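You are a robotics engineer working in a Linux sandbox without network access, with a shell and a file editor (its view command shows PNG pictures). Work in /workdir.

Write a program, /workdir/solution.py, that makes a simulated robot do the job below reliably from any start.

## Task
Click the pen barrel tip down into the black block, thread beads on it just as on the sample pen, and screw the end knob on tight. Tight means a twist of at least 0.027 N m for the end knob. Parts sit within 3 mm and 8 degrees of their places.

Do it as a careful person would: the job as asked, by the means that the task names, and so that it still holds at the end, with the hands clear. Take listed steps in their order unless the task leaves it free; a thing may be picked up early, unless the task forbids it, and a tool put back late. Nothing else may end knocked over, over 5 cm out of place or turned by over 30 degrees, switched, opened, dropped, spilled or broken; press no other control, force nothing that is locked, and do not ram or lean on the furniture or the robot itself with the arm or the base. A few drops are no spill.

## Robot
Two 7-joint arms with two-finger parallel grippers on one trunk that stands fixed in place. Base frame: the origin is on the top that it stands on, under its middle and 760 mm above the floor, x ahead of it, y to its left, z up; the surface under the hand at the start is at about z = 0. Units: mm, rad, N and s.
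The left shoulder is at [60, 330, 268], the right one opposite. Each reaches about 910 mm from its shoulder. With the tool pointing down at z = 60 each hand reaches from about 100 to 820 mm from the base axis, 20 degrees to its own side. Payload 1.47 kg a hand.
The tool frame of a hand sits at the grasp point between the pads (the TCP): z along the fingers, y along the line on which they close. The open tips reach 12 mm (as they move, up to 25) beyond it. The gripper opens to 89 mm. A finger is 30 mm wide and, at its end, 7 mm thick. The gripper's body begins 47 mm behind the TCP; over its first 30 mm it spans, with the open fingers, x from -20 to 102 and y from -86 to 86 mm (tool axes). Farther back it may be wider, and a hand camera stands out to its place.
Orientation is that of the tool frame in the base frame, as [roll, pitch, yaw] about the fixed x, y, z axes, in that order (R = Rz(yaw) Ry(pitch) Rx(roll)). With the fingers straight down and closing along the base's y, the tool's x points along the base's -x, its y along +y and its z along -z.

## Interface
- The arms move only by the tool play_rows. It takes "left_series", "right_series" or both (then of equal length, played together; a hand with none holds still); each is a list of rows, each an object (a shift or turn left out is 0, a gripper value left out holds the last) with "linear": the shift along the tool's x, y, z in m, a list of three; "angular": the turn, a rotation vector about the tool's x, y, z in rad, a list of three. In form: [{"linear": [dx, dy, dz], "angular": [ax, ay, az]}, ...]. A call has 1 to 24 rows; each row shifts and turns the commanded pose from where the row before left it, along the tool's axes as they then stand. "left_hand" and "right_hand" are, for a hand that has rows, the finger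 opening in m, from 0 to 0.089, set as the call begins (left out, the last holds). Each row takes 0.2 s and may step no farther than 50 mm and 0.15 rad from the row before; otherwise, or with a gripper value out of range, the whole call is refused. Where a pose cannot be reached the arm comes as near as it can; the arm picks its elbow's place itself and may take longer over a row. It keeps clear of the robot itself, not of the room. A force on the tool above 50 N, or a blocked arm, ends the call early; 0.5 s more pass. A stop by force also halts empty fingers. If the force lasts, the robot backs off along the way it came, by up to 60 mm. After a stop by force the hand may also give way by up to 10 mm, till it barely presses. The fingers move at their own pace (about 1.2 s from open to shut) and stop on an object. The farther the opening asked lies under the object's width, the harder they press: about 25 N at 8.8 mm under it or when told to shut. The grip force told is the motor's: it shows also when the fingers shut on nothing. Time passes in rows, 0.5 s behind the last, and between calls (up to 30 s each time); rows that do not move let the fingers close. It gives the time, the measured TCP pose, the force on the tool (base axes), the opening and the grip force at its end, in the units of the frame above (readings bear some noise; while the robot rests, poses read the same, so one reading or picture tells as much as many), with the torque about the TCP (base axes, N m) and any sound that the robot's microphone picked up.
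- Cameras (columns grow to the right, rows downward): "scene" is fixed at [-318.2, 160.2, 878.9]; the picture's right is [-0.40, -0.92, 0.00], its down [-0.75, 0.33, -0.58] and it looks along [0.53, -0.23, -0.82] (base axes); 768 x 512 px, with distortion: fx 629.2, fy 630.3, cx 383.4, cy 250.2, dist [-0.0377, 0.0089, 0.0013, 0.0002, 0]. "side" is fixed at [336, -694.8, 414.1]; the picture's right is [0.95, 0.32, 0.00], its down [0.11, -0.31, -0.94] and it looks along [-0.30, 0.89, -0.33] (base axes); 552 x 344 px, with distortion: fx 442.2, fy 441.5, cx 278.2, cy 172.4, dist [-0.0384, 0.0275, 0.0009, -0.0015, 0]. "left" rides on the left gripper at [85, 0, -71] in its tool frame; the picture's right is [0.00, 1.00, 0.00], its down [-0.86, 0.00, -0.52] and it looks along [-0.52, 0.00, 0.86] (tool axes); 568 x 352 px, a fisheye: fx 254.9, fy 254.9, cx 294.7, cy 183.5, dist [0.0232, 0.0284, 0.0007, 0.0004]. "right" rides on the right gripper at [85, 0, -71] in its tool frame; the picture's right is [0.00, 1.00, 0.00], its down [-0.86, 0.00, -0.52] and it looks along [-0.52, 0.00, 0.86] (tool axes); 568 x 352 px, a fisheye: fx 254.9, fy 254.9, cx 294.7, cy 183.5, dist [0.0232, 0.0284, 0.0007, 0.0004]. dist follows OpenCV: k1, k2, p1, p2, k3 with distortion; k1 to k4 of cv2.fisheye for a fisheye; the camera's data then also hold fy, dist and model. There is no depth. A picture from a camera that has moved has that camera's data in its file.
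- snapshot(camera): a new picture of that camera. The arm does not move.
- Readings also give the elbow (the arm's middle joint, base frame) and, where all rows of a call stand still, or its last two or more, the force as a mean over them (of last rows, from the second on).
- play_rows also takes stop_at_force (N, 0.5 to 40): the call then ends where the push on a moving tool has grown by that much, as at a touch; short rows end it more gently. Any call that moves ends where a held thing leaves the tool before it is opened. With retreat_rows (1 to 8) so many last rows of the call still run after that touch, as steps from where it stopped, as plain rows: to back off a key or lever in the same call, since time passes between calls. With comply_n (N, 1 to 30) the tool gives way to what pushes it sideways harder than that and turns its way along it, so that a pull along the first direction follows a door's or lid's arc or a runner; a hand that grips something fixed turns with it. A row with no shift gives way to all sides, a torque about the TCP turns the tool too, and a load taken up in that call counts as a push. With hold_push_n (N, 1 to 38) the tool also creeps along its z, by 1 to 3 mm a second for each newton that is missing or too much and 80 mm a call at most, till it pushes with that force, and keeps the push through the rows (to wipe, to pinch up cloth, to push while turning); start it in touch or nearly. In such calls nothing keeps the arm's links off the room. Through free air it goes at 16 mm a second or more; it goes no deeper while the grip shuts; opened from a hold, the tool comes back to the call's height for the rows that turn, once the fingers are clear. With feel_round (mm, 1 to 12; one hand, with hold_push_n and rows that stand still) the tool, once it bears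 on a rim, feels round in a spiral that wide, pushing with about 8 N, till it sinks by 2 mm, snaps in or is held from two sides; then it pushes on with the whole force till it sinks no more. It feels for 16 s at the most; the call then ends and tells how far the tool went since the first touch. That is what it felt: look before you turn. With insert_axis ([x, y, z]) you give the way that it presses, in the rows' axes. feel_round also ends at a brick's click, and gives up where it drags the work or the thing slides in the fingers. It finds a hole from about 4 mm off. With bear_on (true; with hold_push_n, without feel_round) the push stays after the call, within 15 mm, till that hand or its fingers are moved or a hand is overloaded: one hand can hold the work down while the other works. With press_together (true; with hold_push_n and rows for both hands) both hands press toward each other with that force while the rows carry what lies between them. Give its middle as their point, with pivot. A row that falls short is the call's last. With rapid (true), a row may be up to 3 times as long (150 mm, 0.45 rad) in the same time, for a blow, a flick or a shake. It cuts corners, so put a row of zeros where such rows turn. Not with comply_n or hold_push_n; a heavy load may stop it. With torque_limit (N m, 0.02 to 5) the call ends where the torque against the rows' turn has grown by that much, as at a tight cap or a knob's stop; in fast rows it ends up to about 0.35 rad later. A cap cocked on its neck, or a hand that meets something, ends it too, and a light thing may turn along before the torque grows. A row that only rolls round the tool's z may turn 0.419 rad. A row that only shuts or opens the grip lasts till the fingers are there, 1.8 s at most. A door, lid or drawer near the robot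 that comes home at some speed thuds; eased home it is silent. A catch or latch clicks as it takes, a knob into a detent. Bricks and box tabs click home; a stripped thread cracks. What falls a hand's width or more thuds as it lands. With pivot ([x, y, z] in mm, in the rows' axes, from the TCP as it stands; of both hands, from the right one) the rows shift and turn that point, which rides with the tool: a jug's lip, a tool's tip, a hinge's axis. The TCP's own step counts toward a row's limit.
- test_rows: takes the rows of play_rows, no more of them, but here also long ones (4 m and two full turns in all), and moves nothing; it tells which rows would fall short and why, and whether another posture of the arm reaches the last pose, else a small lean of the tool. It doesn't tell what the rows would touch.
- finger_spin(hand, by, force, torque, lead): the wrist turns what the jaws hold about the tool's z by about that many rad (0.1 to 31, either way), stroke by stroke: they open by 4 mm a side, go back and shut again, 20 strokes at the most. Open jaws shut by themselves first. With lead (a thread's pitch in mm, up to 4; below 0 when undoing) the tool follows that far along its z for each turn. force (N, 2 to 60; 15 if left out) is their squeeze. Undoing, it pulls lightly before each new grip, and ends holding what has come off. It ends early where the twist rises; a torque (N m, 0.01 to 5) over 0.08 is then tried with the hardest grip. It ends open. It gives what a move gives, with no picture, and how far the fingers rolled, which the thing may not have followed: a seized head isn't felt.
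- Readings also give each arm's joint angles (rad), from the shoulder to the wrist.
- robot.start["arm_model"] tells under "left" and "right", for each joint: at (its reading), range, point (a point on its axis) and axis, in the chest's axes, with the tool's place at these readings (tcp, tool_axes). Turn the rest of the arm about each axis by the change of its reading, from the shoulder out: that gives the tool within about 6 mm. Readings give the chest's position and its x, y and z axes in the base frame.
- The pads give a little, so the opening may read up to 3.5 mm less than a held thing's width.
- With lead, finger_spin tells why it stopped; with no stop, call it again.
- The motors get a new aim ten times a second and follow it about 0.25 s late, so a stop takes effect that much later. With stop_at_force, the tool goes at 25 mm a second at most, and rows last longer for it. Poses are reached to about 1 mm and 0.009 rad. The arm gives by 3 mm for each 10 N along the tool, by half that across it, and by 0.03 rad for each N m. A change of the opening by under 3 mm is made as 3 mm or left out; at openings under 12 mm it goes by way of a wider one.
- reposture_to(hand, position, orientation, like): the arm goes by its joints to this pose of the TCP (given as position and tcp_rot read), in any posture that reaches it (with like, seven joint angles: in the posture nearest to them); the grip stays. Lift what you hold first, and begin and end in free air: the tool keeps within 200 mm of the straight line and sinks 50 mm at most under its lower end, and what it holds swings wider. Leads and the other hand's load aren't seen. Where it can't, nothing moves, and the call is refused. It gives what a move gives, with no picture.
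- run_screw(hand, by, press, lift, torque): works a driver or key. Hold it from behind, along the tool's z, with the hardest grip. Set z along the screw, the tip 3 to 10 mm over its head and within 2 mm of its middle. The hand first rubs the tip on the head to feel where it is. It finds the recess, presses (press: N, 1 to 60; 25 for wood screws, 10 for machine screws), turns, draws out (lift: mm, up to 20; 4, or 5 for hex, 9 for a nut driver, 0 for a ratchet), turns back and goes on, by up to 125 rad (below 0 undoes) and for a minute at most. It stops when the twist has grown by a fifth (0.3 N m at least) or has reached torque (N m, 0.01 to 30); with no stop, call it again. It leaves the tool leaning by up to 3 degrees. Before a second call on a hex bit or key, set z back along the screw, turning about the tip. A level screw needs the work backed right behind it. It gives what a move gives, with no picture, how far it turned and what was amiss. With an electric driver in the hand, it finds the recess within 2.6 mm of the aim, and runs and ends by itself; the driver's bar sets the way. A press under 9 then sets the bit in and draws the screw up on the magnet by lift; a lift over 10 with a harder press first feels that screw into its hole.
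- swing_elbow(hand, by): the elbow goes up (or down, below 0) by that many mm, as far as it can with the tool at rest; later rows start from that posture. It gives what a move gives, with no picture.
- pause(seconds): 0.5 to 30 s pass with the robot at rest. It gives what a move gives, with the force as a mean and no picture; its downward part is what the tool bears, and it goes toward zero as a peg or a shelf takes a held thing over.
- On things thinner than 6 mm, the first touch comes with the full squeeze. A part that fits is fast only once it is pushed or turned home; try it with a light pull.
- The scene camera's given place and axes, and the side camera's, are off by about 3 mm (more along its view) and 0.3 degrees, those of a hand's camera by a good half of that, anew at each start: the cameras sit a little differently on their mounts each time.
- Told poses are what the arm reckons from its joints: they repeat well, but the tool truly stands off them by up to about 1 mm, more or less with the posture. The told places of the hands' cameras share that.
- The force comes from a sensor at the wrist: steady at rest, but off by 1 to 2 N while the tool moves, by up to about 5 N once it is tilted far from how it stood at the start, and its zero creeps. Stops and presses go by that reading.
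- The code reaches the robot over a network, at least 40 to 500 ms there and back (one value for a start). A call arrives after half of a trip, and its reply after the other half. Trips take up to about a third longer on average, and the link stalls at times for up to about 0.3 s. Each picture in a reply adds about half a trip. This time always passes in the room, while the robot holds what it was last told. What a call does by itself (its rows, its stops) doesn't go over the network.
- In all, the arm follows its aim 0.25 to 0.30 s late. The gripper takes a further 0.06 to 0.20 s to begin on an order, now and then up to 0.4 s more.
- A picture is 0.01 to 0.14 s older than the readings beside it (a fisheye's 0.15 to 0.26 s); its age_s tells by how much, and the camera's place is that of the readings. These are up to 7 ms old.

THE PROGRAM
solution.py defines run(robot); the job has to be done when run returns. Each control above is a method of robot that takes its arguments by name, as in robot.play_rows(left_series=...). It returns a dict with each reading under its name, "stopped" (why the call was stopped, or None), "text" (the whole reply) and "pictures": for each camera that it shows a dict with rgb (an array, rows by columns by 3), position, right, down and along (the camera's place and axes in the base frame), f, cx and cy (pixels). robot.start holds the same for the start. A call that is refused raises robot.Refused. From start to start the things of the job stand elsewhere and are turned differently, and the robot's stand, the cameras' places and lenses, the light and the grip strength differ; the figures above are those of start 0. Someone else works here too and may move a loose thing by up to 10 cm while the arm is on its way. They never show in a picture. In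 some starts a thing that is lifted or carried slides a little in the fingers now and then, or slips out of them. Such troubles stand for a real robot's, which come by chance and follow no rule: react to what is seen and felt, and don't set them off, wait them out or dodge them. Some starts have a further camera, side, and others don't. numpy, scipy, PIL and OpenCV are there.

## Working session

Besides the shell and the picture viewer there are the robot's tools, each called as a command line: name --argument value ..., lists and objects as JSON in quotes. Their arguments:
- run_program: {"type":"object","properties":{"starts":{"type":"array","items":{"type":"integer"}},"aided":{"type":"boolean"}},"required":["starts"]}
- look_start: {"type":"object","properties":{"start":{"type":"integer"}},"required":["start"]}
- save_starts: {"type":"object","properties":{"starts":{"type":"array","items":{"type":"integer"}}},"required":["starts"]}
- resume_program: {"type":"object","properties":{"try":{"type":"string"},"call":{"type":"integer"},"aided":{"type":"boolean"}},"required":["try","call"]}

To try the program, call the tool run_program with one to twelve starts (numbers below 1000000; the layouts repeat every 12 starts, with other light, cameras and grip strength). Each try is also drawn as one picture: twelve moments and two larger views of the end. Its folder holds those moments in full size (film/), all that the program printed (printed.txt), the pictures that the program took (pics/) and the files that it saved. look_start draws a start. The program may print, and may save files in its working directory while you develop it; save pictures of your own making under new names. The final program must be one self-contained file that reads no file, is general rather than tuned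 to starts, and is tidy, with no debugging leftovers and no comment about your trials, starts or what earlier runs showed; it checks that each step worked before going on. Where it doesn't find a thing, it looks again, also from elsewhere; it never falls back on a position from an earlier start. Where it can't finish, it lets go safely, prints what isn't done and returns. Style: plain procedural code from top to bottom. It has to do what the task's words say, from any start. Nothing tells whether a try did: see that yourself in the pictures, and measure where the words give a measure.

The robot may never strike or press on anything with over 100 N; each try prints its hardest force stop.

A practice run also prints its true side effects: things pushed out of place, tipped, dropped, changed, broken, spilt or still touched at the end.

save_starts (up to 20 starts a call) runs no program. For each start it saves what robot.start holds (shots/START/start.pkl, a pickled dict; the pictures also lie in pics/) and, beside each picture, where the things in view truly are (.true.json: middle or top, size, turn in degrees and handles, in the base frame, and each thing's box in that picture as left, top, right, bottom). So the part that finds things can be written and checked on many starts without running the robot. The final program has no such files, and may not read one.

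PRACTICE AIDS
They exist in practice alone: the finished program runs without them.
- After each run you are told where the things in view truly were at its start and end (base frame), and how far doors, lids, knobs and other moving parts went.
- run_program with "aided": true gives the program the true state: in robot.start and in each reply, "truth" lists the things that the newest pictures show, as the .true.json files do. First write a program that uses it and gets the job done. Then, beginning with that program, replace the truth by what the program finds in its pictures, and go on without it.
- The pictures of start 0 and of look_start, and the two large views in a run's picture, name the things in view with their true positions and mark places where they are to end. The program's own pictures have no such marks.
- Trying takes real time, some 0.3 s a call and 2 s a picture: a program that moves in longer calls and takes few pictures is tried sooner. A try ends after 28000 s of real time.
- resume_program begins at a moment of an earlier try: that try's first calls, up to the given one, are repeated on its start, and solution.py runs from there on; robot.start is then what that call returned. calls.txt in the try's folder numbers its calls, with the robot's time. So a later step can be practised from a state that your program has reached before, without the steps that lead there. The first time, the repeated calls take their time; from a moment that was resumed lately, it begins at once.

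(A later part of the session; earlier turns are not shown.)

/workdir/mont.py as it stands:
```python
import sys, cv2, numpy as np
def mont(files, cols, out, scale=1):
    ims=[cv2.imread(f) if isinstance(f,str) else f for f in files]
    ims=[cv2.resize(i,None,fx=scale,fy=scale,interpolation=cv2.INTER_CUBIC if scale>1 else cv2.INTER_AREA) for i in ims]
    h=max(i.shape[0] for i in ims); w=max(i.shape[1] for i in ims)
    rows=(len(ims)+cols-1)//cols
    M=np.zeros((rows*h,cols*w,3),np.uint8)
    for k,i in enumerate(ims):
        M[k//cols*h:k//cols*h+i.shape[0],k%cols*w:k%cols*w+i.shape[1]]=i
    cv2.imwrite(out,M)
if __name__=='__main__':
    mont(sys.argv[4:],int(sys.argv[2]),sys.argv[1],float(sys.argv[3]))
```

View /workdir/v/a.png

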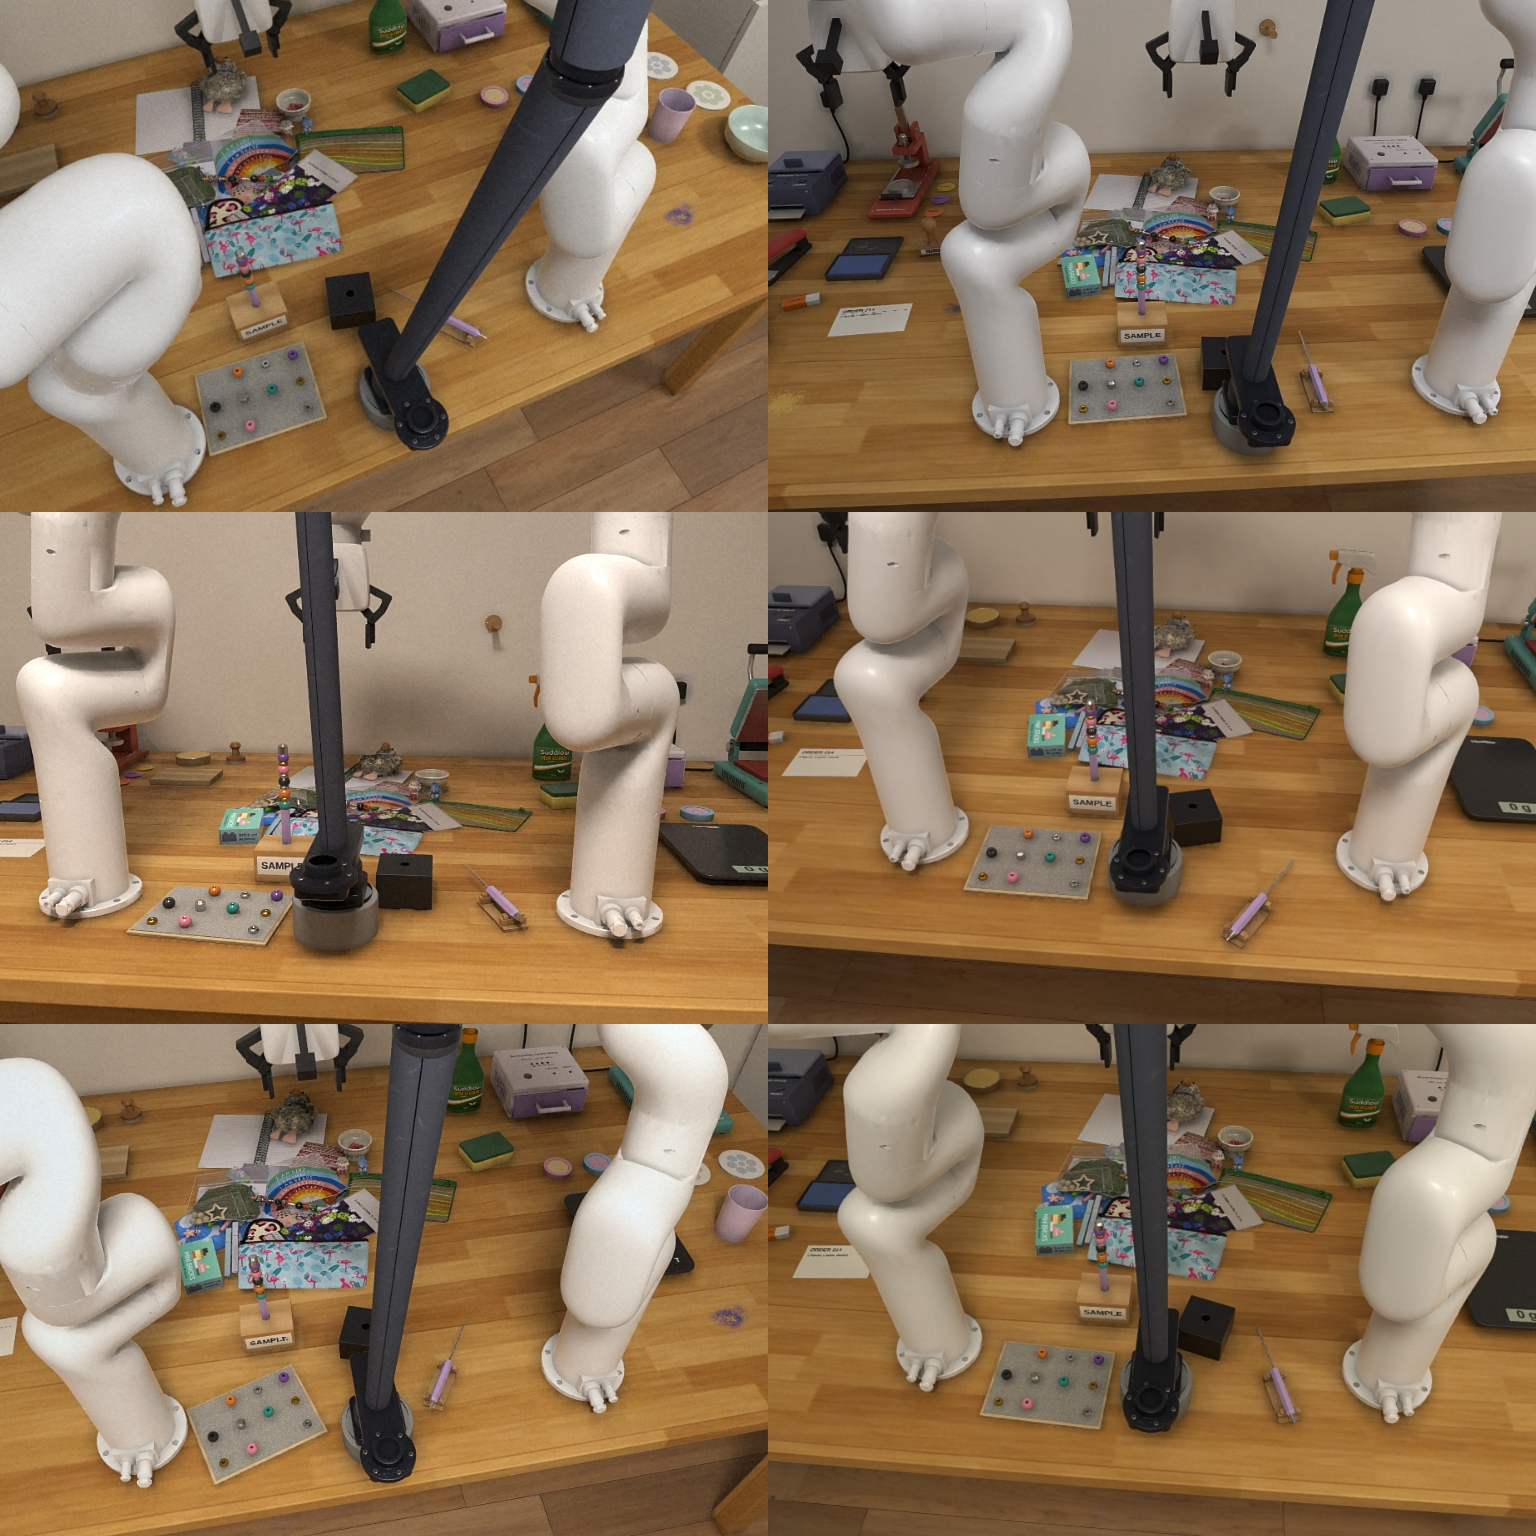

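View /workdir/v/b.png

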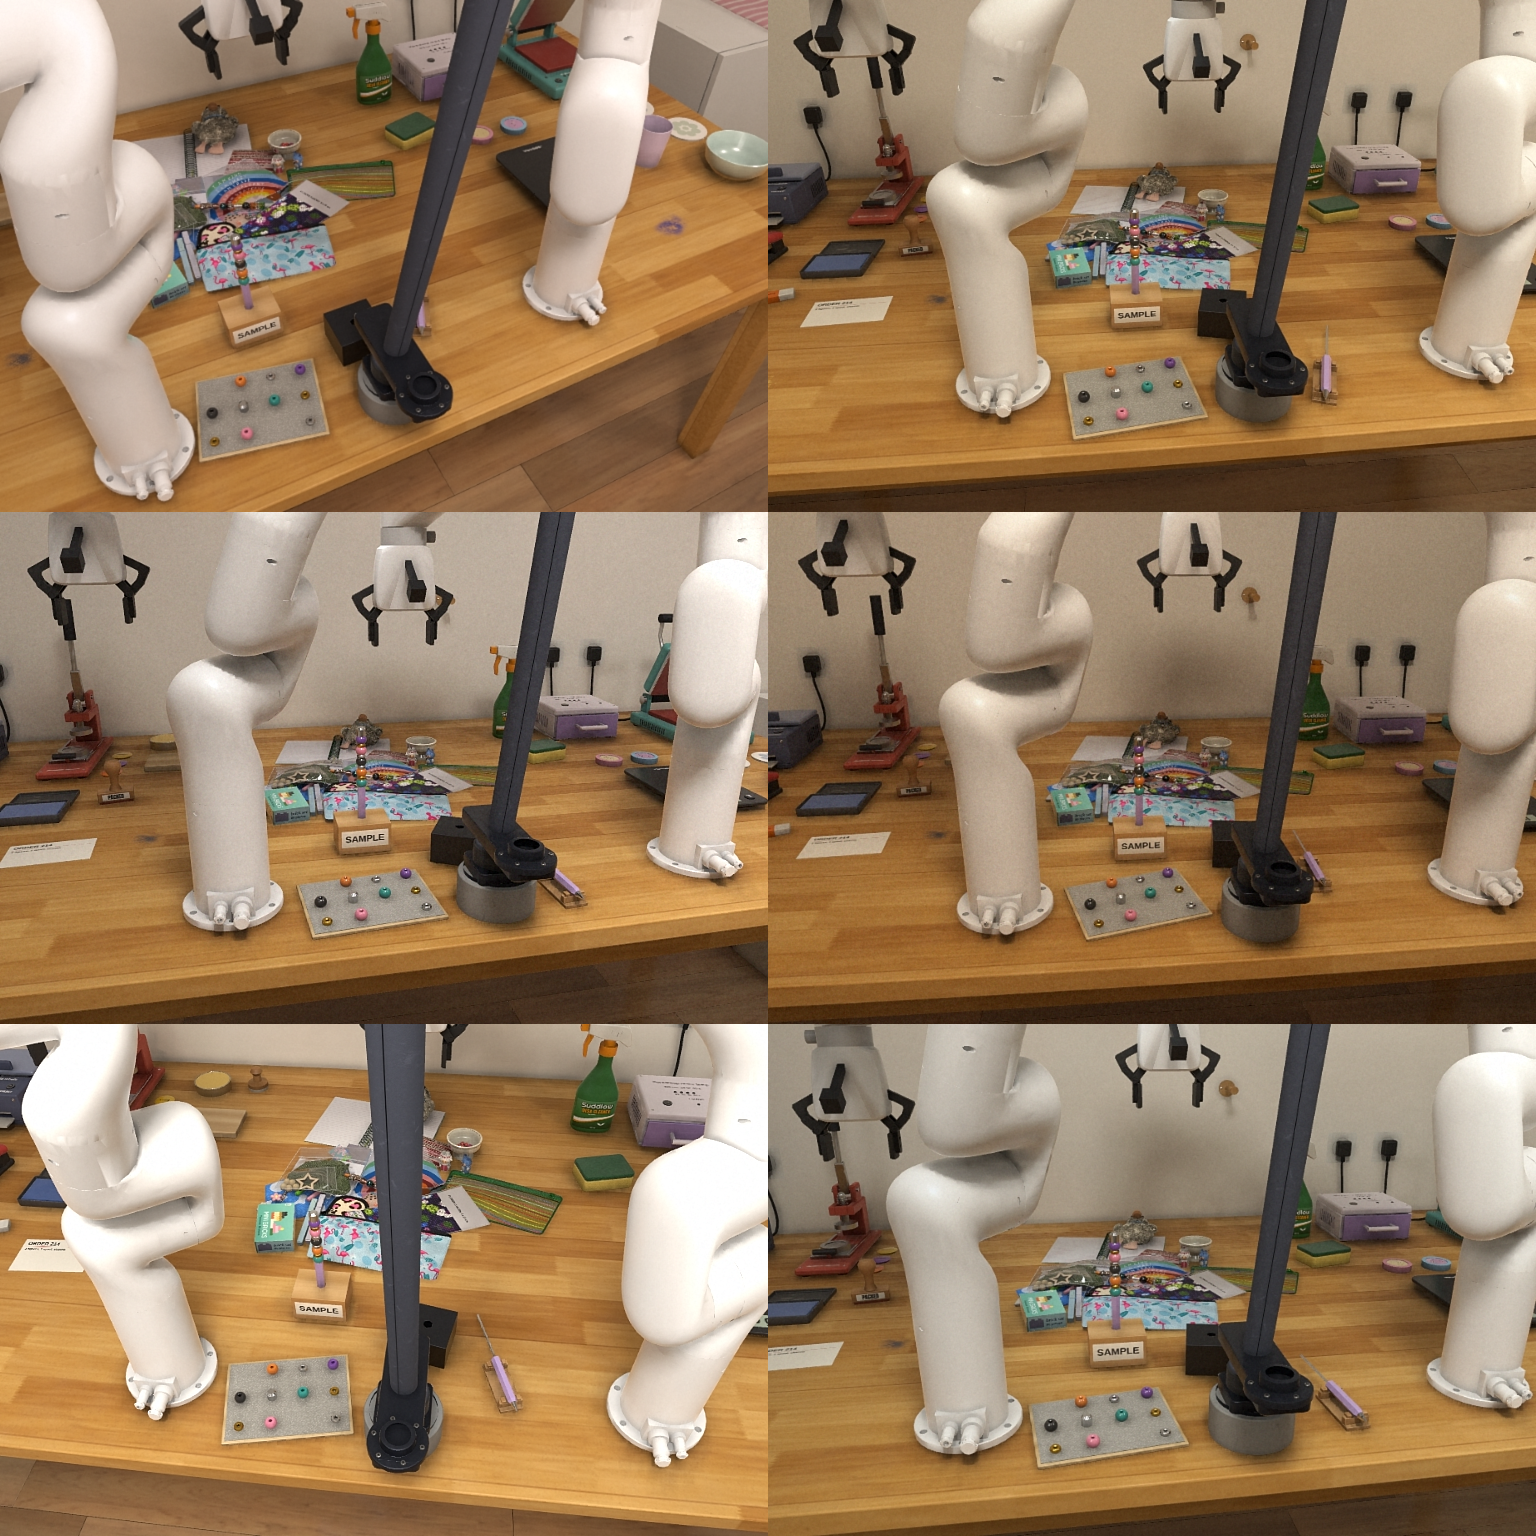

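```bash
cd /workdir; cat > cam.py <<'E'
import numpy as np, cv2, json, pickle
def project(c, P):
    P=np.asarray(P,float); d=P-np.asarray(c['position'])
    x=d@np.asarray(c['right']); y=d@np.asarray(c['down']); z=d@np.asarray(c['along'])
    k=c['dist']
    if c['model']=='fisheye':
        r=np.hypot(x,y); th=np.arctan2(r,z); t2=th*th
        s=th*(1+t2*(k[0]+t2*(k[1]+t2*(k[2]+t2*k[3]))))/np.maximum(r,1e-9)
        u=x*s; v=y*s
    else:
        a=x/z;b=y/z;r2=a*a+b*b; f=1+r2*(k[0]+r2*(k[1]+r2*k[4]))
        u=a*f+2*k[2]*a*b+k[3]*(r2+2*a*a); v=b*f+k[2]*(r2+2*b*b)+2*k[3]*a*b
    return np.stack([u*c['f']+c['cx'],v*c['fy']+c['cy']],-1)
def load(png):
    c=json.load(open(png[:-4]+'.json')); c['rgb']=cv2.imread(png)[:,:,::-1].copy(); return c
E
python3 - <<'E'
from cam import *
from mont import mont
ims=[]
for s in range(20):
    d=pickle.load(open(f'shots/{s}/start.pkl','rb'))
    c=d['pictures']['scene']
    p=[152,90,110] if s%12 in (2,3,5) else [202,140,110]
    u,v=project(c,p).astype(int)
    im=np.pad(c['rgb'],((100,100),(100,100),(0,0)))[v+40:v+160,u+80:u+120,::-1]
    ims.append(im)
mont(ims,10,'v/a.png',4)
E
```

```text
(no output)
```

View /workdir/v/a.png

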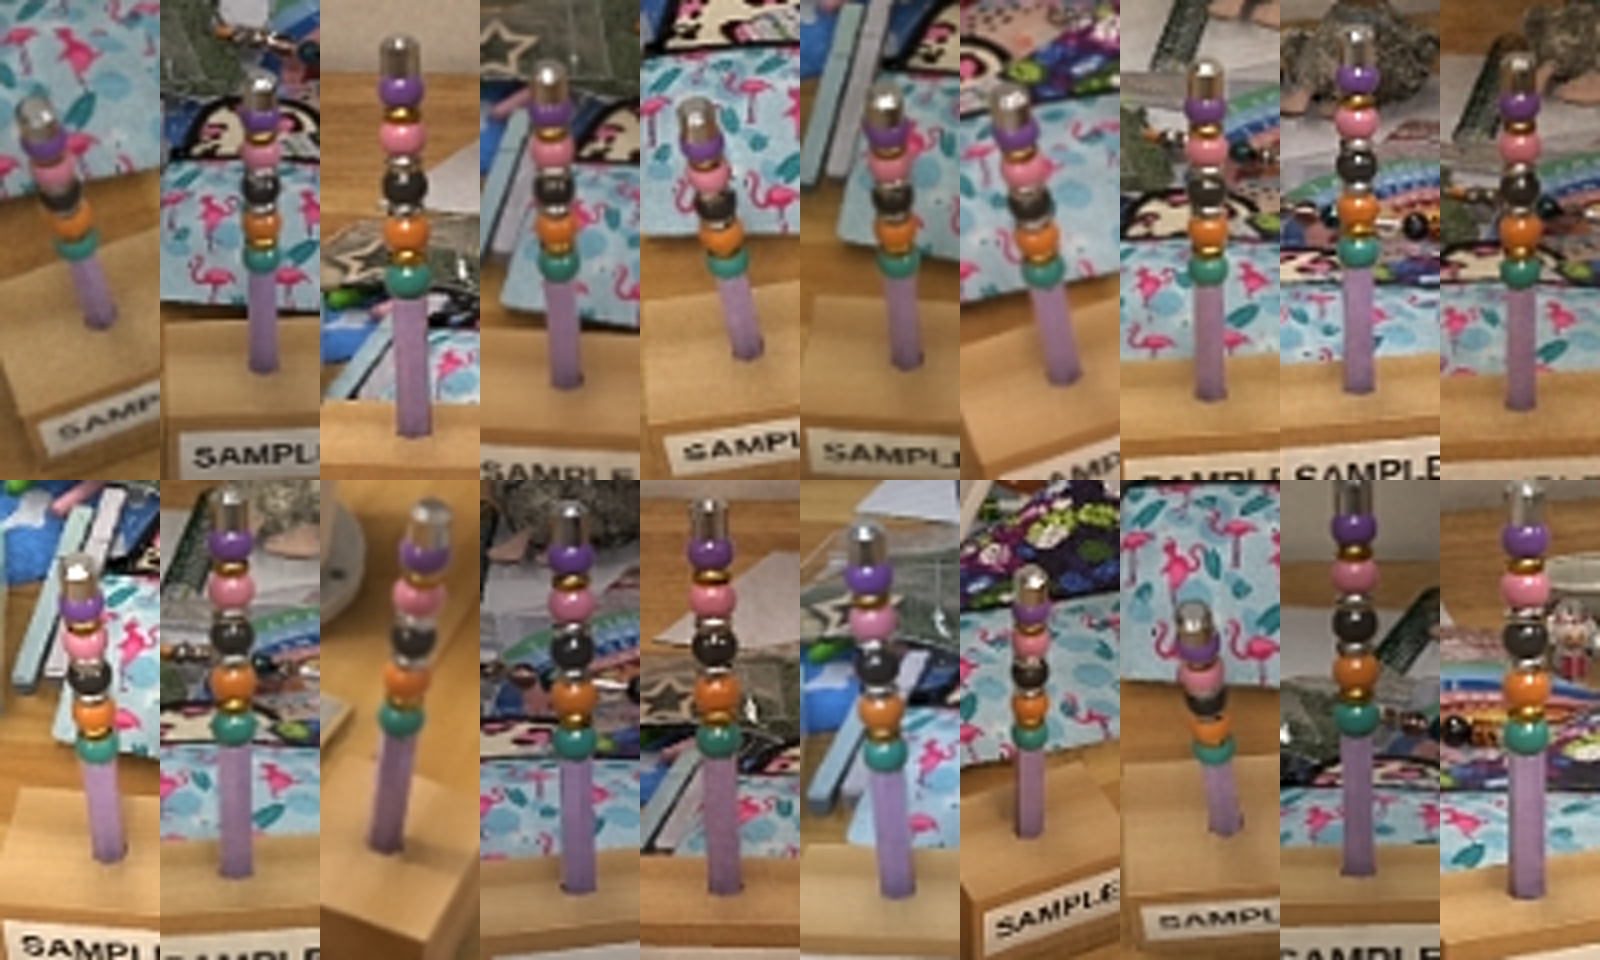

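```bash
cd /workdir; python3 mont.py v/a.png 3 1 shots/{0,1,2,3,4,5,6,7,8,9,10,11}/pics/000_side.png; python3 mont.py v/b.png 2 1 shots/{12,16,18,19}/pics/000_scene.png; python3 - <<'E'
import pickle
for s in range(20):
    d=pickle.load(open(f'shots/{s}/start.pkl','rb'))
    print(s, d['pictures']['side']['position'], d['pictures']['side']['rgb'].shape, d['pictures']['left']['rgb'].shape,d['pictures']['left']['f'],d['pictures']['right']['f'],d['pictures']['left']['cx'],d['pictures']['left']['cy'],d['pictures']['left']['model'], d['pictures']['scene']['f'], d['left_joint angles'], d['right_joint angles'])
E
```

```text
0 [ 336.  -694.8  414.1] (344, 552, 3) (352, 568, 3) 254.9 254.9 294.7 183.5 fisheye 629.2 [-0.771, -0.562, 0.171, 2.182, 0.091, 1.517, 2.51] [0.517, 0.342, 0.218, 1.506, -0.075, 1.302, -2.4]
1 [ 619.9 -503.9  543.9] (344, 552, 3) (352, 568, 3) 254.9 254.9 294.7 183.5 fisheye 612.0 [-0.845, -0.349, 0.157, 1.993, 0.052, 1.494, 2.44] [0.77, 0.058, 0.072, 1.599, -0.003, 1.485, -2.3]
2 [-593.5  572.5  384.1] (344, 552, 3) (352, 568, 3) 254.9 254.9 294.7 183.5 fisheye 666.4 [-0.855, -0.349, 0.347, 2.182, 0.119, 1.292, 2.581] [0.78, 0.066, 0.073, 1.726, -0.005, 1.349, -2.286]
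3 [-504.7  715.9  458. ] (344, 552, 3) (352, 568, 3) 254.9 254.9 294.7 183.5 fisheye 666.4 [-1.34, -0.316, 0.805, 2.053, 0.232, 1.318, 2.524] [0.778, 0.12, 0.108, 1.531, -0.012, 1.491, -2.255]
4 [-483.5  715.1  521.9] (344, 552, 3) (352, 568, 3) 254.9 254.9 294.7 183.5 fisheye 664.6 [-0.637, -0.349, 0.01, 1.998, 0.003, 1.492, 2.513] [0.754, 0.047, 0.087, 1.686, -0.003, 1.407, -2.297]
5 [-470.8  754.5  323.8] (344, 552, 3) (352, 568, 3) 254.9 254.9 294.7 183.5 fisheye 666.4 [-1.115, -0.394, 0.529, 2.051, 0.195, 1.438, 2.494] [0.801, 0.084, 0.068, 1.726, -0.009, 1.33, -2.276]
6 [ 614.3 -613.7  420. ] (344, 552, 3) (352, 568, 3) 254.9 254.9 294.7 183.5 fisheye 664.4 [-0.822, -0.232, 0.347, 1.946, 0.08, 1.414, 2.646] [0.778, 0.063, 0.07, 1.663, -0.005, 1.415, -2.292]
7 [ 764.2 -437.9  521.8] (344, 552, 3) (352, 568, 3) 254.9 254.9 294.7 183.5 fisheye 603.8 [-0.864, -0.424, 0.187, 2.105, 0.077, 1.454, 2.44] [0.585, 0.187, 0.141, 1.672, -0.028, 1.285, -2.41]
8 [-103.8  174.5 1042.6] (344, 552, 3) (352, 568, 3) 254.9 254.9 294.7 183.5 fisheye 641.3 [-1.059, -0.419, 0.405, 2.089, 0.162, 1.443, 2.433] [0.763, 0.044, 0.077, 1.805, -0.003, 1.293, -2.302]
9 [ 466.  -629.7  471.5] (344, 552, 3) (352, 568, 3) 254.9 254.9 294.7 183.5 fisheye 648.3 [-0.846, -0.349, 0.157, 1.993, 0.054, 1.494, 2.44] [0.78, 0.066, 0.066, 1.59, -0.005, 1.485, -2.293]
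10 [-633.6  409.9  361. ] (344, 552, 3) (352, 568, 3) 254.9 254.9 294.7 183.5 fisheye 666.4 [-0.627, -0.38, 0.07, 2.185, 0.024, 1.337, 2.574] [0.621, 0.215, 0.126, 1.611, -0.028, 1.316, -2.389]
11 [ 757.1 -483.9  405.9] (344, 552, 3) (352, 568, 3) 254.9 254.9 294.7 183.5 fisheye 641.5 [-0.92, -0.367, 0.379, 2.241, 0.14, 1.248, 2.532] [0.569, 0.211, 0.182, 1.47, -0.037, 1.464, -2.391]
12 [-668.4  285.   333.8] (344, 552, 3) (352, 568, 3) 254.9 254.9 294.7 183.5 fisheye 666.4 [-1.052, -0.379, 0.508, 2.176, 0.188, 1.304, 2.519] [0.82, 0.147, 0.079, 1.477, -0.01, 1.52, -2.243]
13 [ 674.1 -528.7  444.8] (344, 552, 3) (352, 568, 3) 254.9 254.9 294.7 183.5 fisheye 659.6 [-1.204, -0.442, 0.733, 2.255, 0.309, 1.239, 2.517] [0.773, 0.058, 0.073, 1.749, -0.005, 1.337, -2.293]
14 [-566.9  583.6  449.3] (344, 552, 3) (352, 568, 3) 254.9 254.9 294.7 183.5 fisheye 666.4 [-0.991, -0.557, 0.347, 2.306, 0.185, 1.368, 2.41] [0.827, 0.07, 0.024, 1.641, -0.002, 1.429, -2.288]
15 [-499.1  528.5  523.9] (344, 552, 3) (352, 568, 3) 254.9 254.9 294.7 183.5 fisheye 646.0 [-0.92, -0.351, 0.532, 2.232, 0.188, 1.22, 2.662] [0.393, 0.38, 0.328, 1.408, -0.122, 1.374, -2.419]
16 [ 769.4 -510.4  325.2] (344, 552, 3) (352, 568, 3) 254.9 254.9 294.7 183.5 fisheye 593.1 [-0.86, -0.407, 0.286, 2.039, 0.113, 1.496, 2.538] [0.731, 0.028, 0.091, 1.632, -0.002, 1.482, -2.32]
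17 [-488.4  731.3  372.8] (344, 552, 3) (352, 568, 3) 254.9 254.9 294.7 183.5 fisheye 666.4 [-0.785, -0.372, 0.229, 2.133, 0.084, 1.372, 2.552] [0.787, 0.082, 0.073, 1.794, -0.007, 1.265, -2.278]
18 [ 572.6 -639.3  384.1] (344, 552, 3) (352, 568, 3) 254.9 254.9 294.7 183.5 fisheye 662.5 [-0.625, -0.302, 0.099, 2.185, 0.031, 1.255, 2.602] [0.628, 0.188, 0.099, 1.627, -0.021, 1.326, -2.409]
19 [ 782.3 -472.9  368. ] (344, 552, 3) (352, 568, 3) 254.9 254.9 294.7 183.5 fisheye 645.5 [-0.674, -0.517, 0.251, 2.265, 0.126, 1.381, 2.665] [0.513, 0.168, 0.201, 1.723, -0.035, 1.257, -2.419]
```

View /workdir/v/a.png

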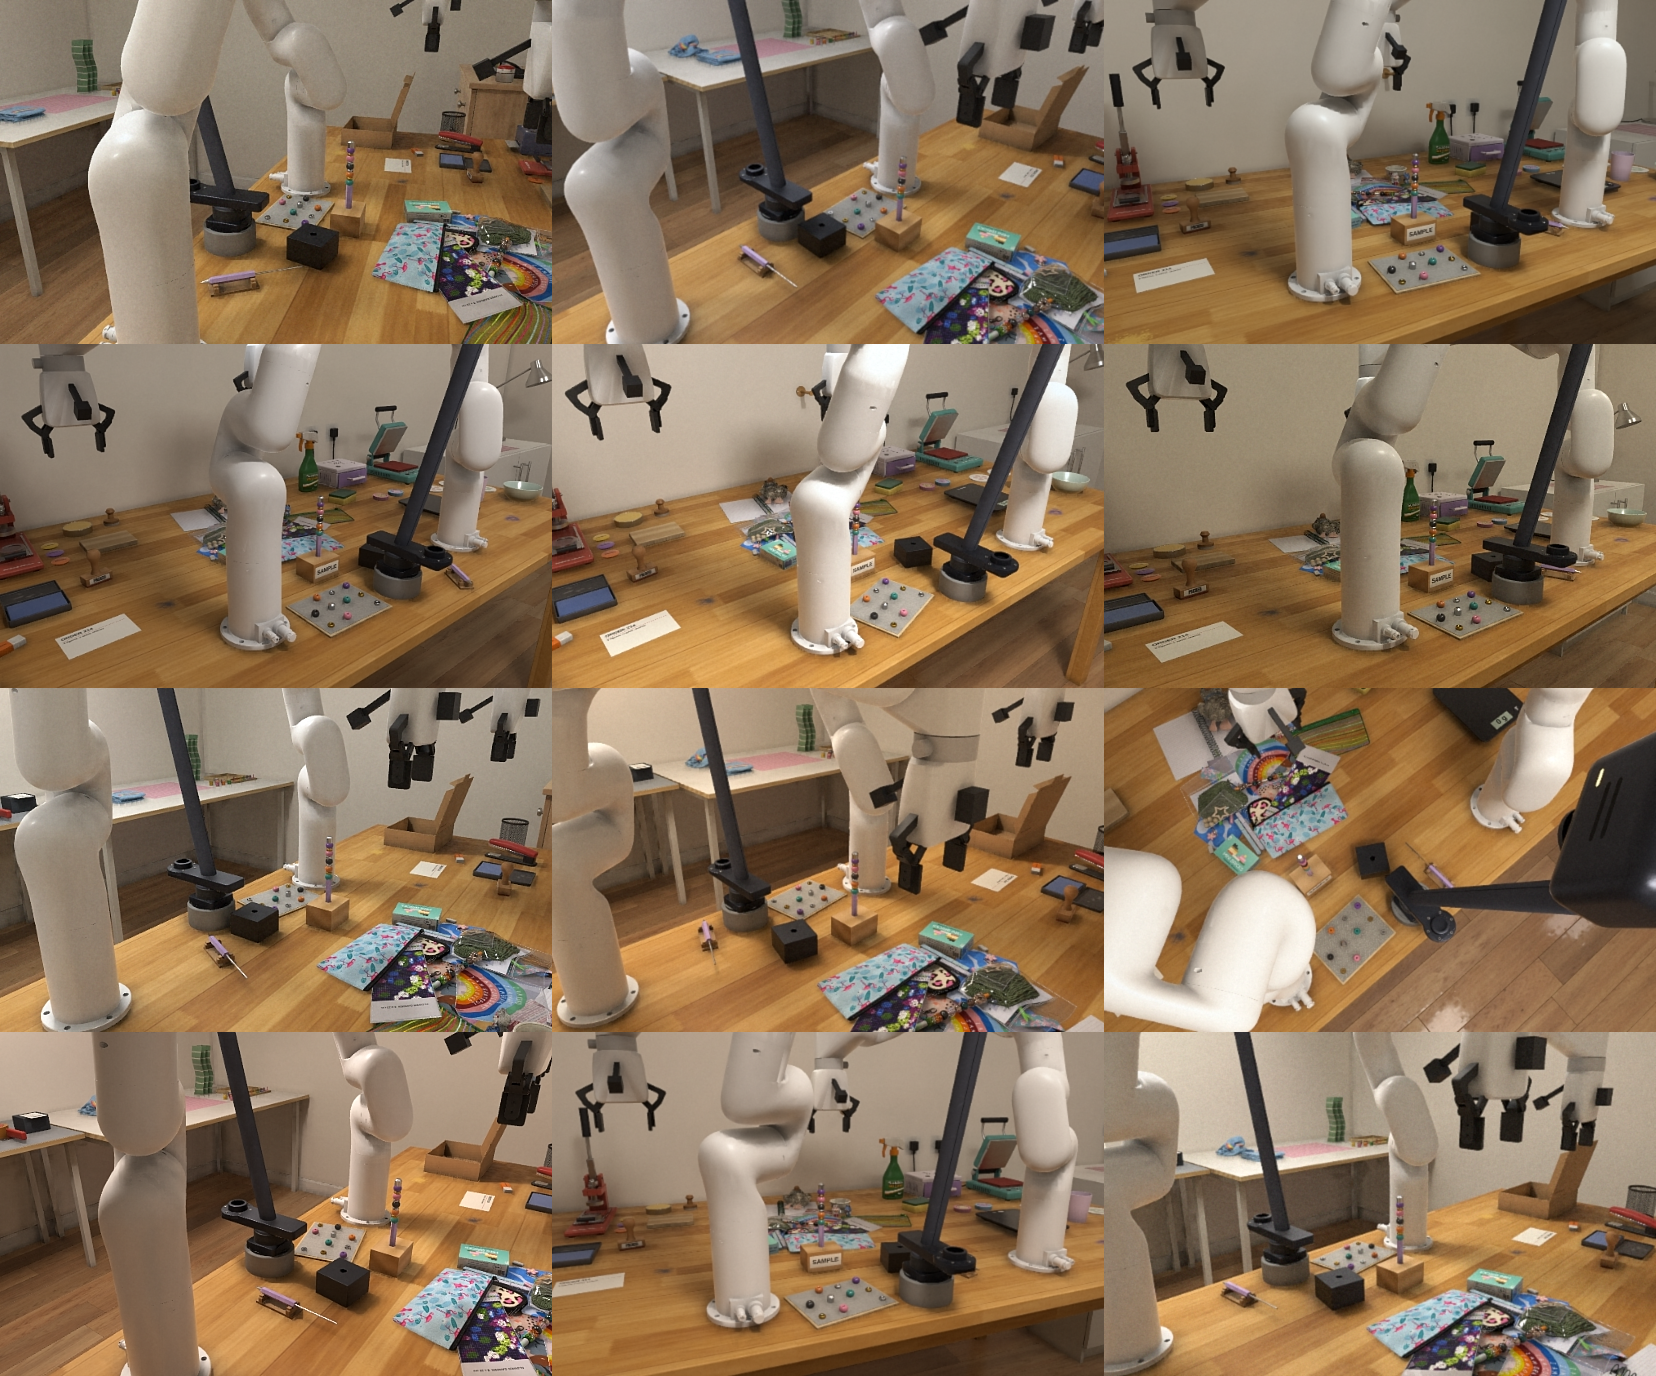

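View /workdir/v/b.png

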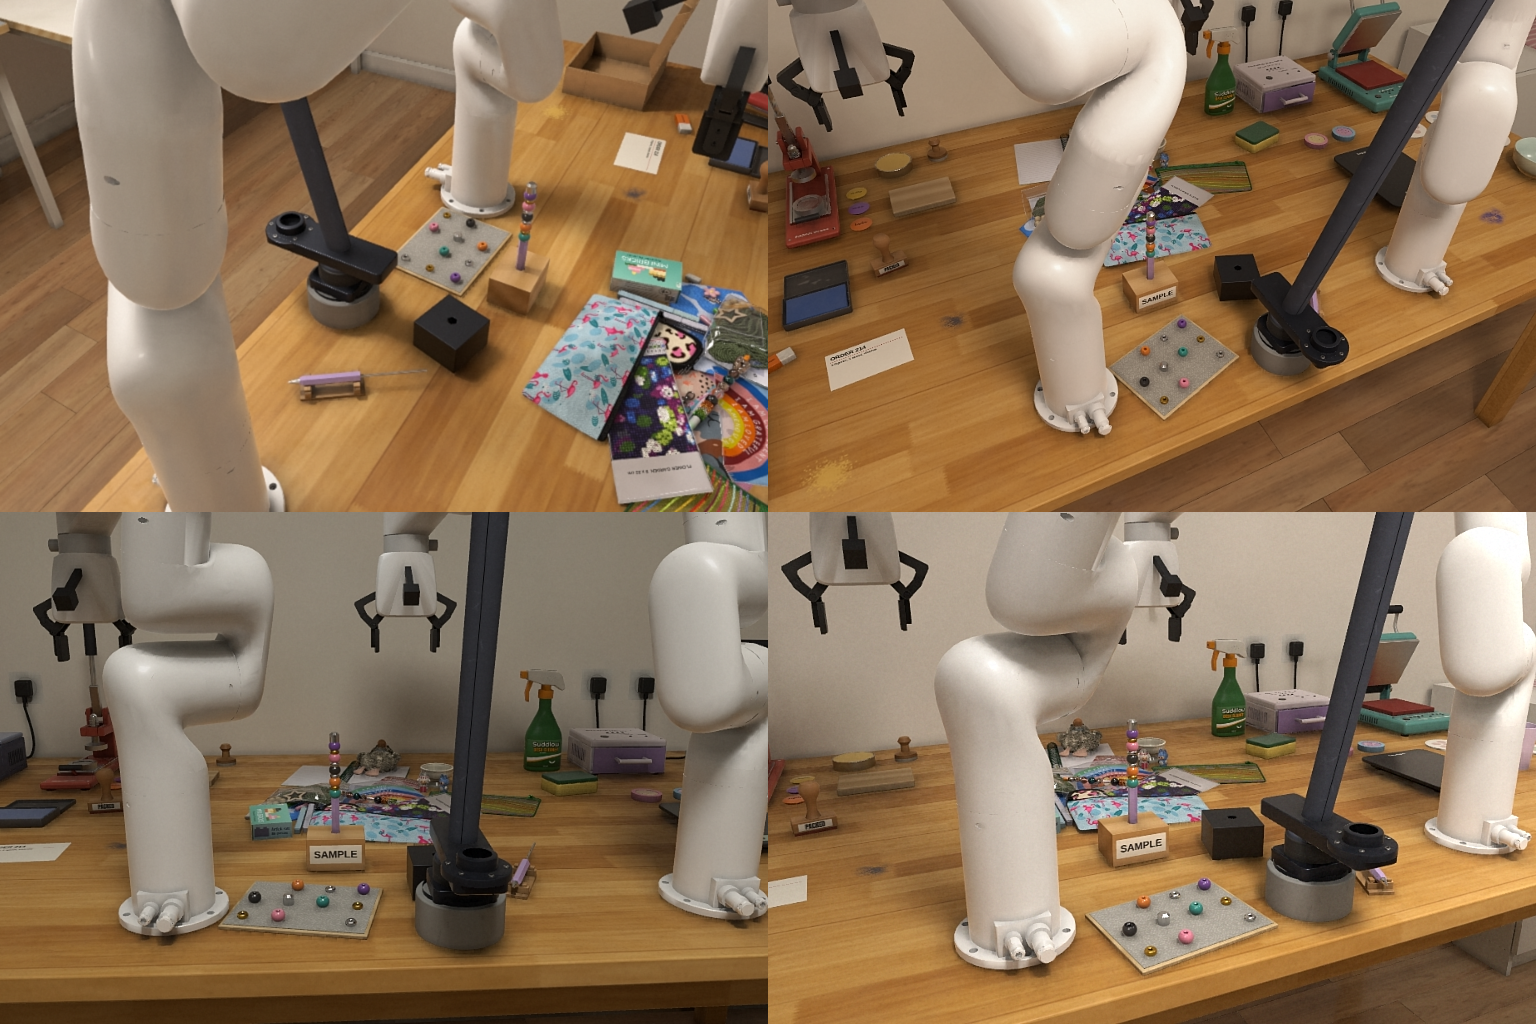

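```bash
cd /workdir; cat >> cam.py <<'E'
def rays(c, uv):
    uv=np.asarray(uv,float); a=(uv[...,0]-c['cx'])/c['f']; b=(uv[...,1]-c['cy'])/c['fy']; k=c['dist']
    if c['model']=='fisheye':
        rd=np.hypot(a,b); th=rd.copy()
        for _ in range(12):
            t2=th*th; th=th-(th*(1+t2*(k[0]+t2*(k[1]+t2*(k[2]+t2*k[3]))))-rd)/(1+t2*(3*k[0]+t2*(5*k[1]+t2*(7*k[2]+t2*9*k[3]))))
        s=np.sin(th)/np.maximum(rd,1e-9); x=a*s;y=b*s;z=np.cos(th)
    else:
        x=a.copy();y=b.copy()
        for _ in range(8):
            r2=x*x+y*y; f=1+r2*(k[0]+r2*(k[1]+r2*k[4]))
            x,y=(a-2*k[2]*x*y-k[3]*(r2+2*x*x))/f,(b-k[2]*(r2+2*y*y)-2*k[3]*x*y)/f
        z=np.ones_like(x)
    d=x[...,None]*np.asarray(c['right'])+y[...,None]*np.asarray(c['down'])+z[...,None]*np.asarray(c['along'])
    return d/np.linalg.norm(d,axis=-1,keepdims=True)
def onplane(c,uv,z):
    d=rays(c,uv); o=np.asarray(c['position']); return o+d*((z-o[2])/d[...,2])[...,None]
def tri(obs):
    A=np.zeros((3,3));b=np.zeros(3)
    for c,uv in obs:
        d=rays(c,np.array(uv,float)); M=np.eye(3)-np.outer(d,d); A+=M;b+=M@np.asarray(c['position'])
    return np.linalg.solve(A,b)
def start(s): return pickle.load(open(f'shots/{s}/start.pkl','rb'))
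E
python3 - <<'E'
from cam import *
from mont import mont
c12=start(12)['pictures']['scene'];c16=start(16)['pictures']['scene'];c18=start(18)['pictures']['scene'];c19=start(19)['pictures']['scene'];c0=start(0)['pictures']['scene']
print('ring',tri([(c12,(291,219)),(c16,(1326-768,336)),(c18,(478,853-512)),(c19,(1366-768,830-512))]))
print('pole foot',tri([(c12,(336,248)),(c16,(1296-768,302)),(c18,(463,838-512)),(c19,(1318-768,816-512))]))
ims=[]
def circ(p,r): 
    a=np.linspace(0,2*np.pi,40); return np.array(p)+r*np.stack([np.cos(a),np.sin(a),0*a],-1)
for c in [c12,c16,c19,c0,start(6)['pictures']['side'],start(2)['pictures']['side']]:
    im=cv2.resize(c['rgb'][:,:,::-1],None,fx=2,fy=2)
    L=[circ([0,0,0],46),circ([0,0,45],46),circ([60,330,0],63),circ([60,330,100],43),circ([60,330,200],43),circ([60,330,268],43)]
    for z in (100,200,300,400,500,600,700): L.append(circ([-5-(z-95)*0.2,0,z],17))
    for z in (78,95): L.append(np.array([[55,27,z],[55,-27,z],[-100,-27,z],[-100,27,z],[55,27,z]]))
    for l in L: cv2.polylines(im,[(project(c,l)*2+.5).astype(np.int32)],False,(0,255,0),1)
    ims.append(im)
mont(ims[:4],2,'v/a.png',0.6)
mont(ims[4:],2,'v/b.png',0.8)
E
```

```text
ring [-79.15859585   2.10300653 123.71245685]
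pole foot [ -0.69318271  -2.21753787 111.57565843]
```

View /workdir/v/a.png

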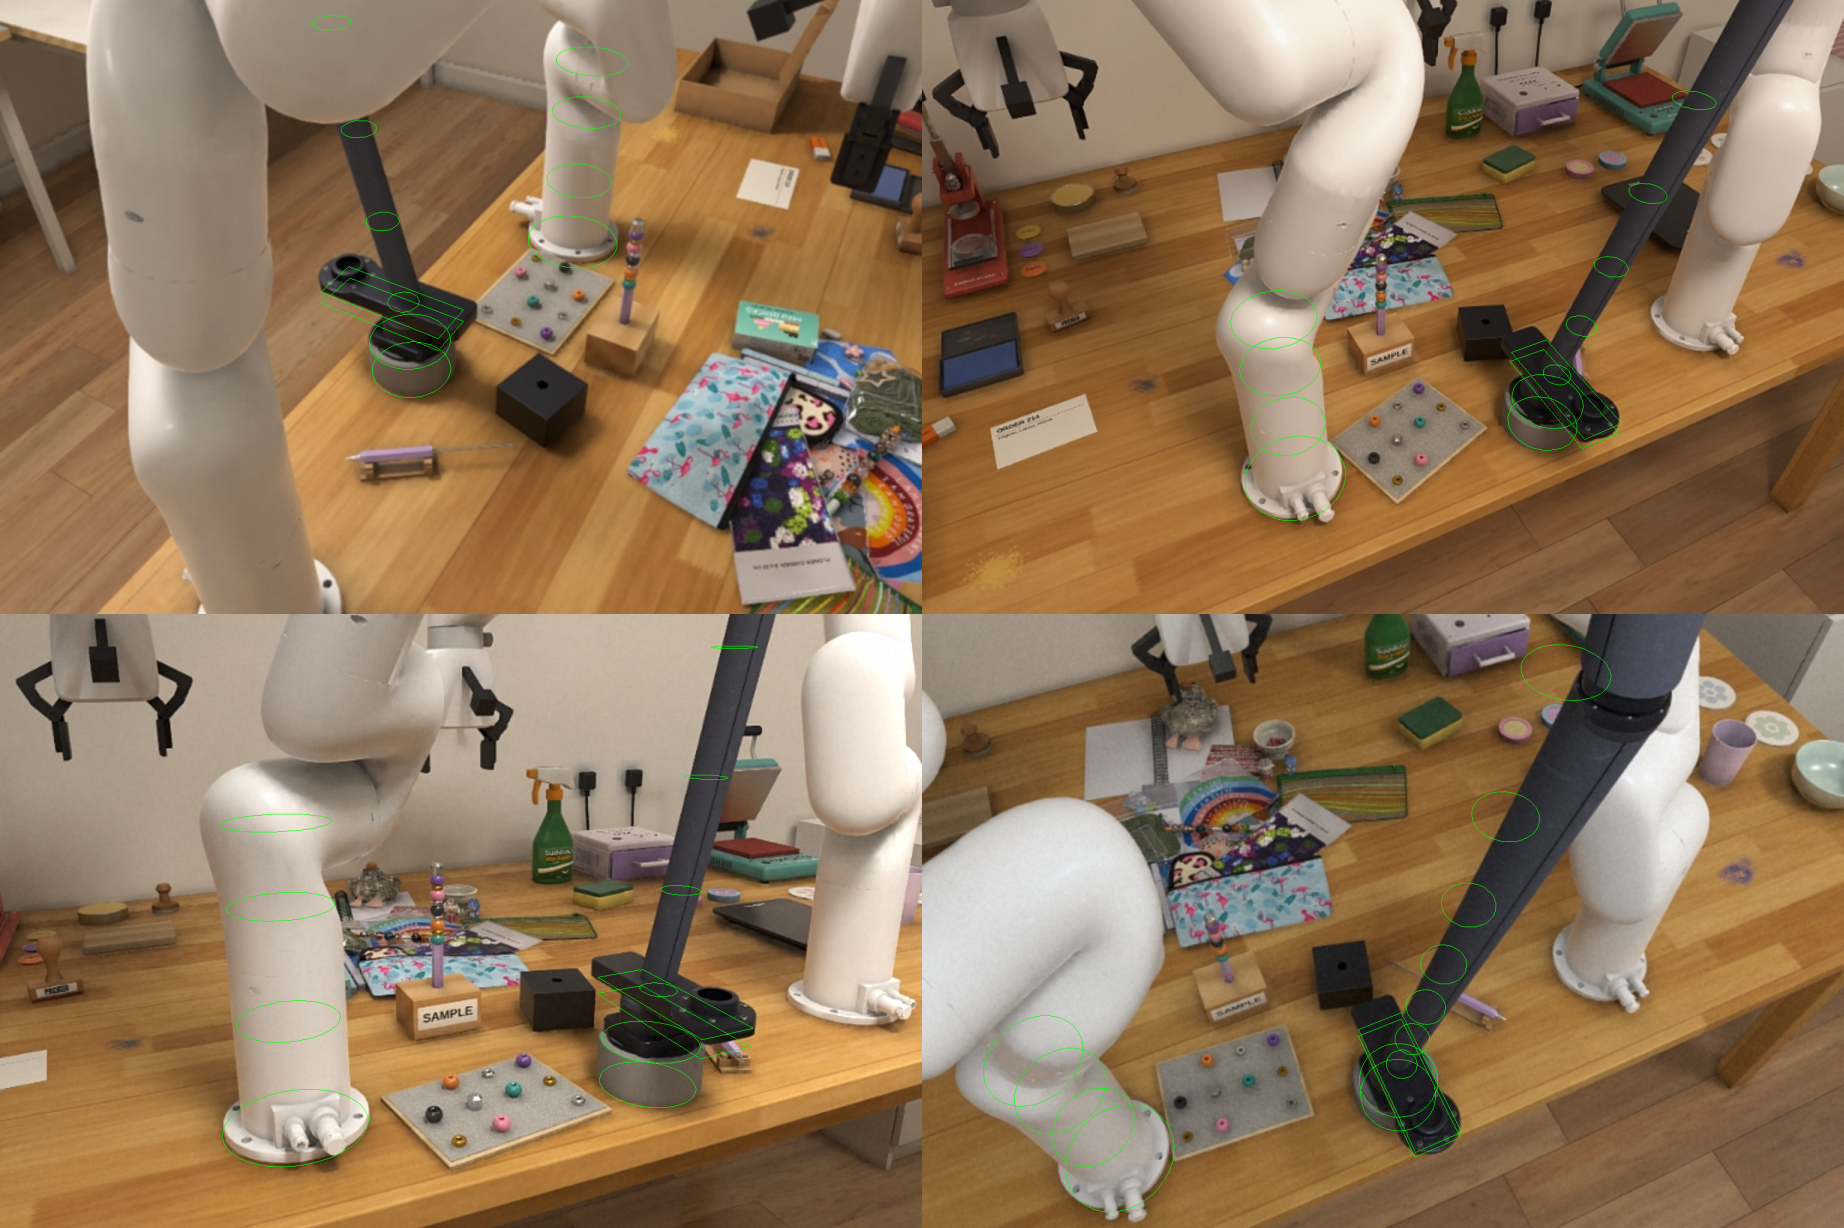

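```bash
cd /workdir; python3 - <<'E'
from cam import *
from scipy.spatial.transform import Rotation as Rot
np.set_printoptions(precision=3,suppress=True)
for s in (0,5):
  d=start(s)
  for h in ('left','right'):
    m=d['arm_model'][h]
    P=np.array(m['point']);A=np.array(m['axis']);A/=np.linalg.norm(A,axis=1)[:,None]
    R=np.eye(3);t=np.zeros(3)
    print(h)
    for i in range(7):
        print(i,R@P[i]+t,R@A[i])
        r=Rot.from_rotvec(A[i]*(0-m['at'][i])).as_matrix()
        t=t+R@(P[i]-r@P[i]);R=R@r
    print(R@m['tcp']+t); print(R@np.array(m['tool_axes']).T)
E
```

```text
left
0 [ 60. 330.   0.] [ 0.  0. -1.]
1 [ 60. 330.   0.] [-0.  1.  0.]
2 [ 60.017 330.007 293.014] [ 0. -0. -1.]
3 [112.564 330.022 293.   ] [-0.  1. -0.]
4 [ 35.034 330.038 635.449] [ 0. -0. -1.]
5 [ 35.034 330.038 635.449] [-0.  1. -0.]
6 [-40.969 330.001 732.498] [-0. -0. -1.]
[-40.998 329.977 882.298]
[[-1.  0.  0.]
 [-0. -1.  0.]
 [ 0.  0.  1.]]
right
0 [  60. -330.    0.] [0. 0. 1.]
1 [  60. -330.    0.] [-0.  1.  0.]
2 [  59.974 -329.981  293.018] [-0.  0.  1.]
3 [ 112.476 -329.995  292.989] [0. 1. 0.]
4 [  34.899 -330.042  635.48 ] [-0. -0.  1.]
5 [  34.899 -330.042  635.48 ] [0. 1. 0.]
6 [ -41.14  -329.973  732.47 ] [-0.  0.  1.]
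[ -41.194 -329.965  882.27 ]
[[-1.  0. -0.]
 [-0. -1.  0.]
 [-0.  0.  1.]]
left
0 [ 60. 330.   0.] [ 0.  0. -1.]
1 [ 60. 330.   0.] [-0.  1.  0.]
2 [ 59.987 329.997 293.029] [-0. -0. -1.]
3 [112.519 330.061 293.021] [ 0.  1. -0.]
4 [ 35.055 330.074 635.54 ] [-0. -0. -1.]
5 [ 35.055 330.074 635.54 ] [ 0.  1. -0.]
6 [-40.948 330.054 732.507] [-0. -0. -1.]
[-40.98  330.077 882.307]
[[-1. -0.  0.]
 [ 0. -1.  0.]
 [ 0.  0.  1.]]
right
0 [  60. -330.    0.] [0. 0. 1.]
1 [  60. -330.    0.] [0. 1. 0.]
2 [  59.98  -330.023  293.017] [-0. -0.  1.]
3 [ 112.524 -329.987  293.086] [-0.  1. -0.]
4 [  35.104 -330.015  635.561] [0. 0. 1.]
5 [  35.104 -330.015  635.561] [-0.  1.  0.]
6 [ -40.903 -330.074  732.563] [0. 0. 1.]
[ -40.916 -330.105  882.363]
[[-1. -0.  0.]
 [ 0. -1.  0.]
 [ 0.  0.  1.]]
```

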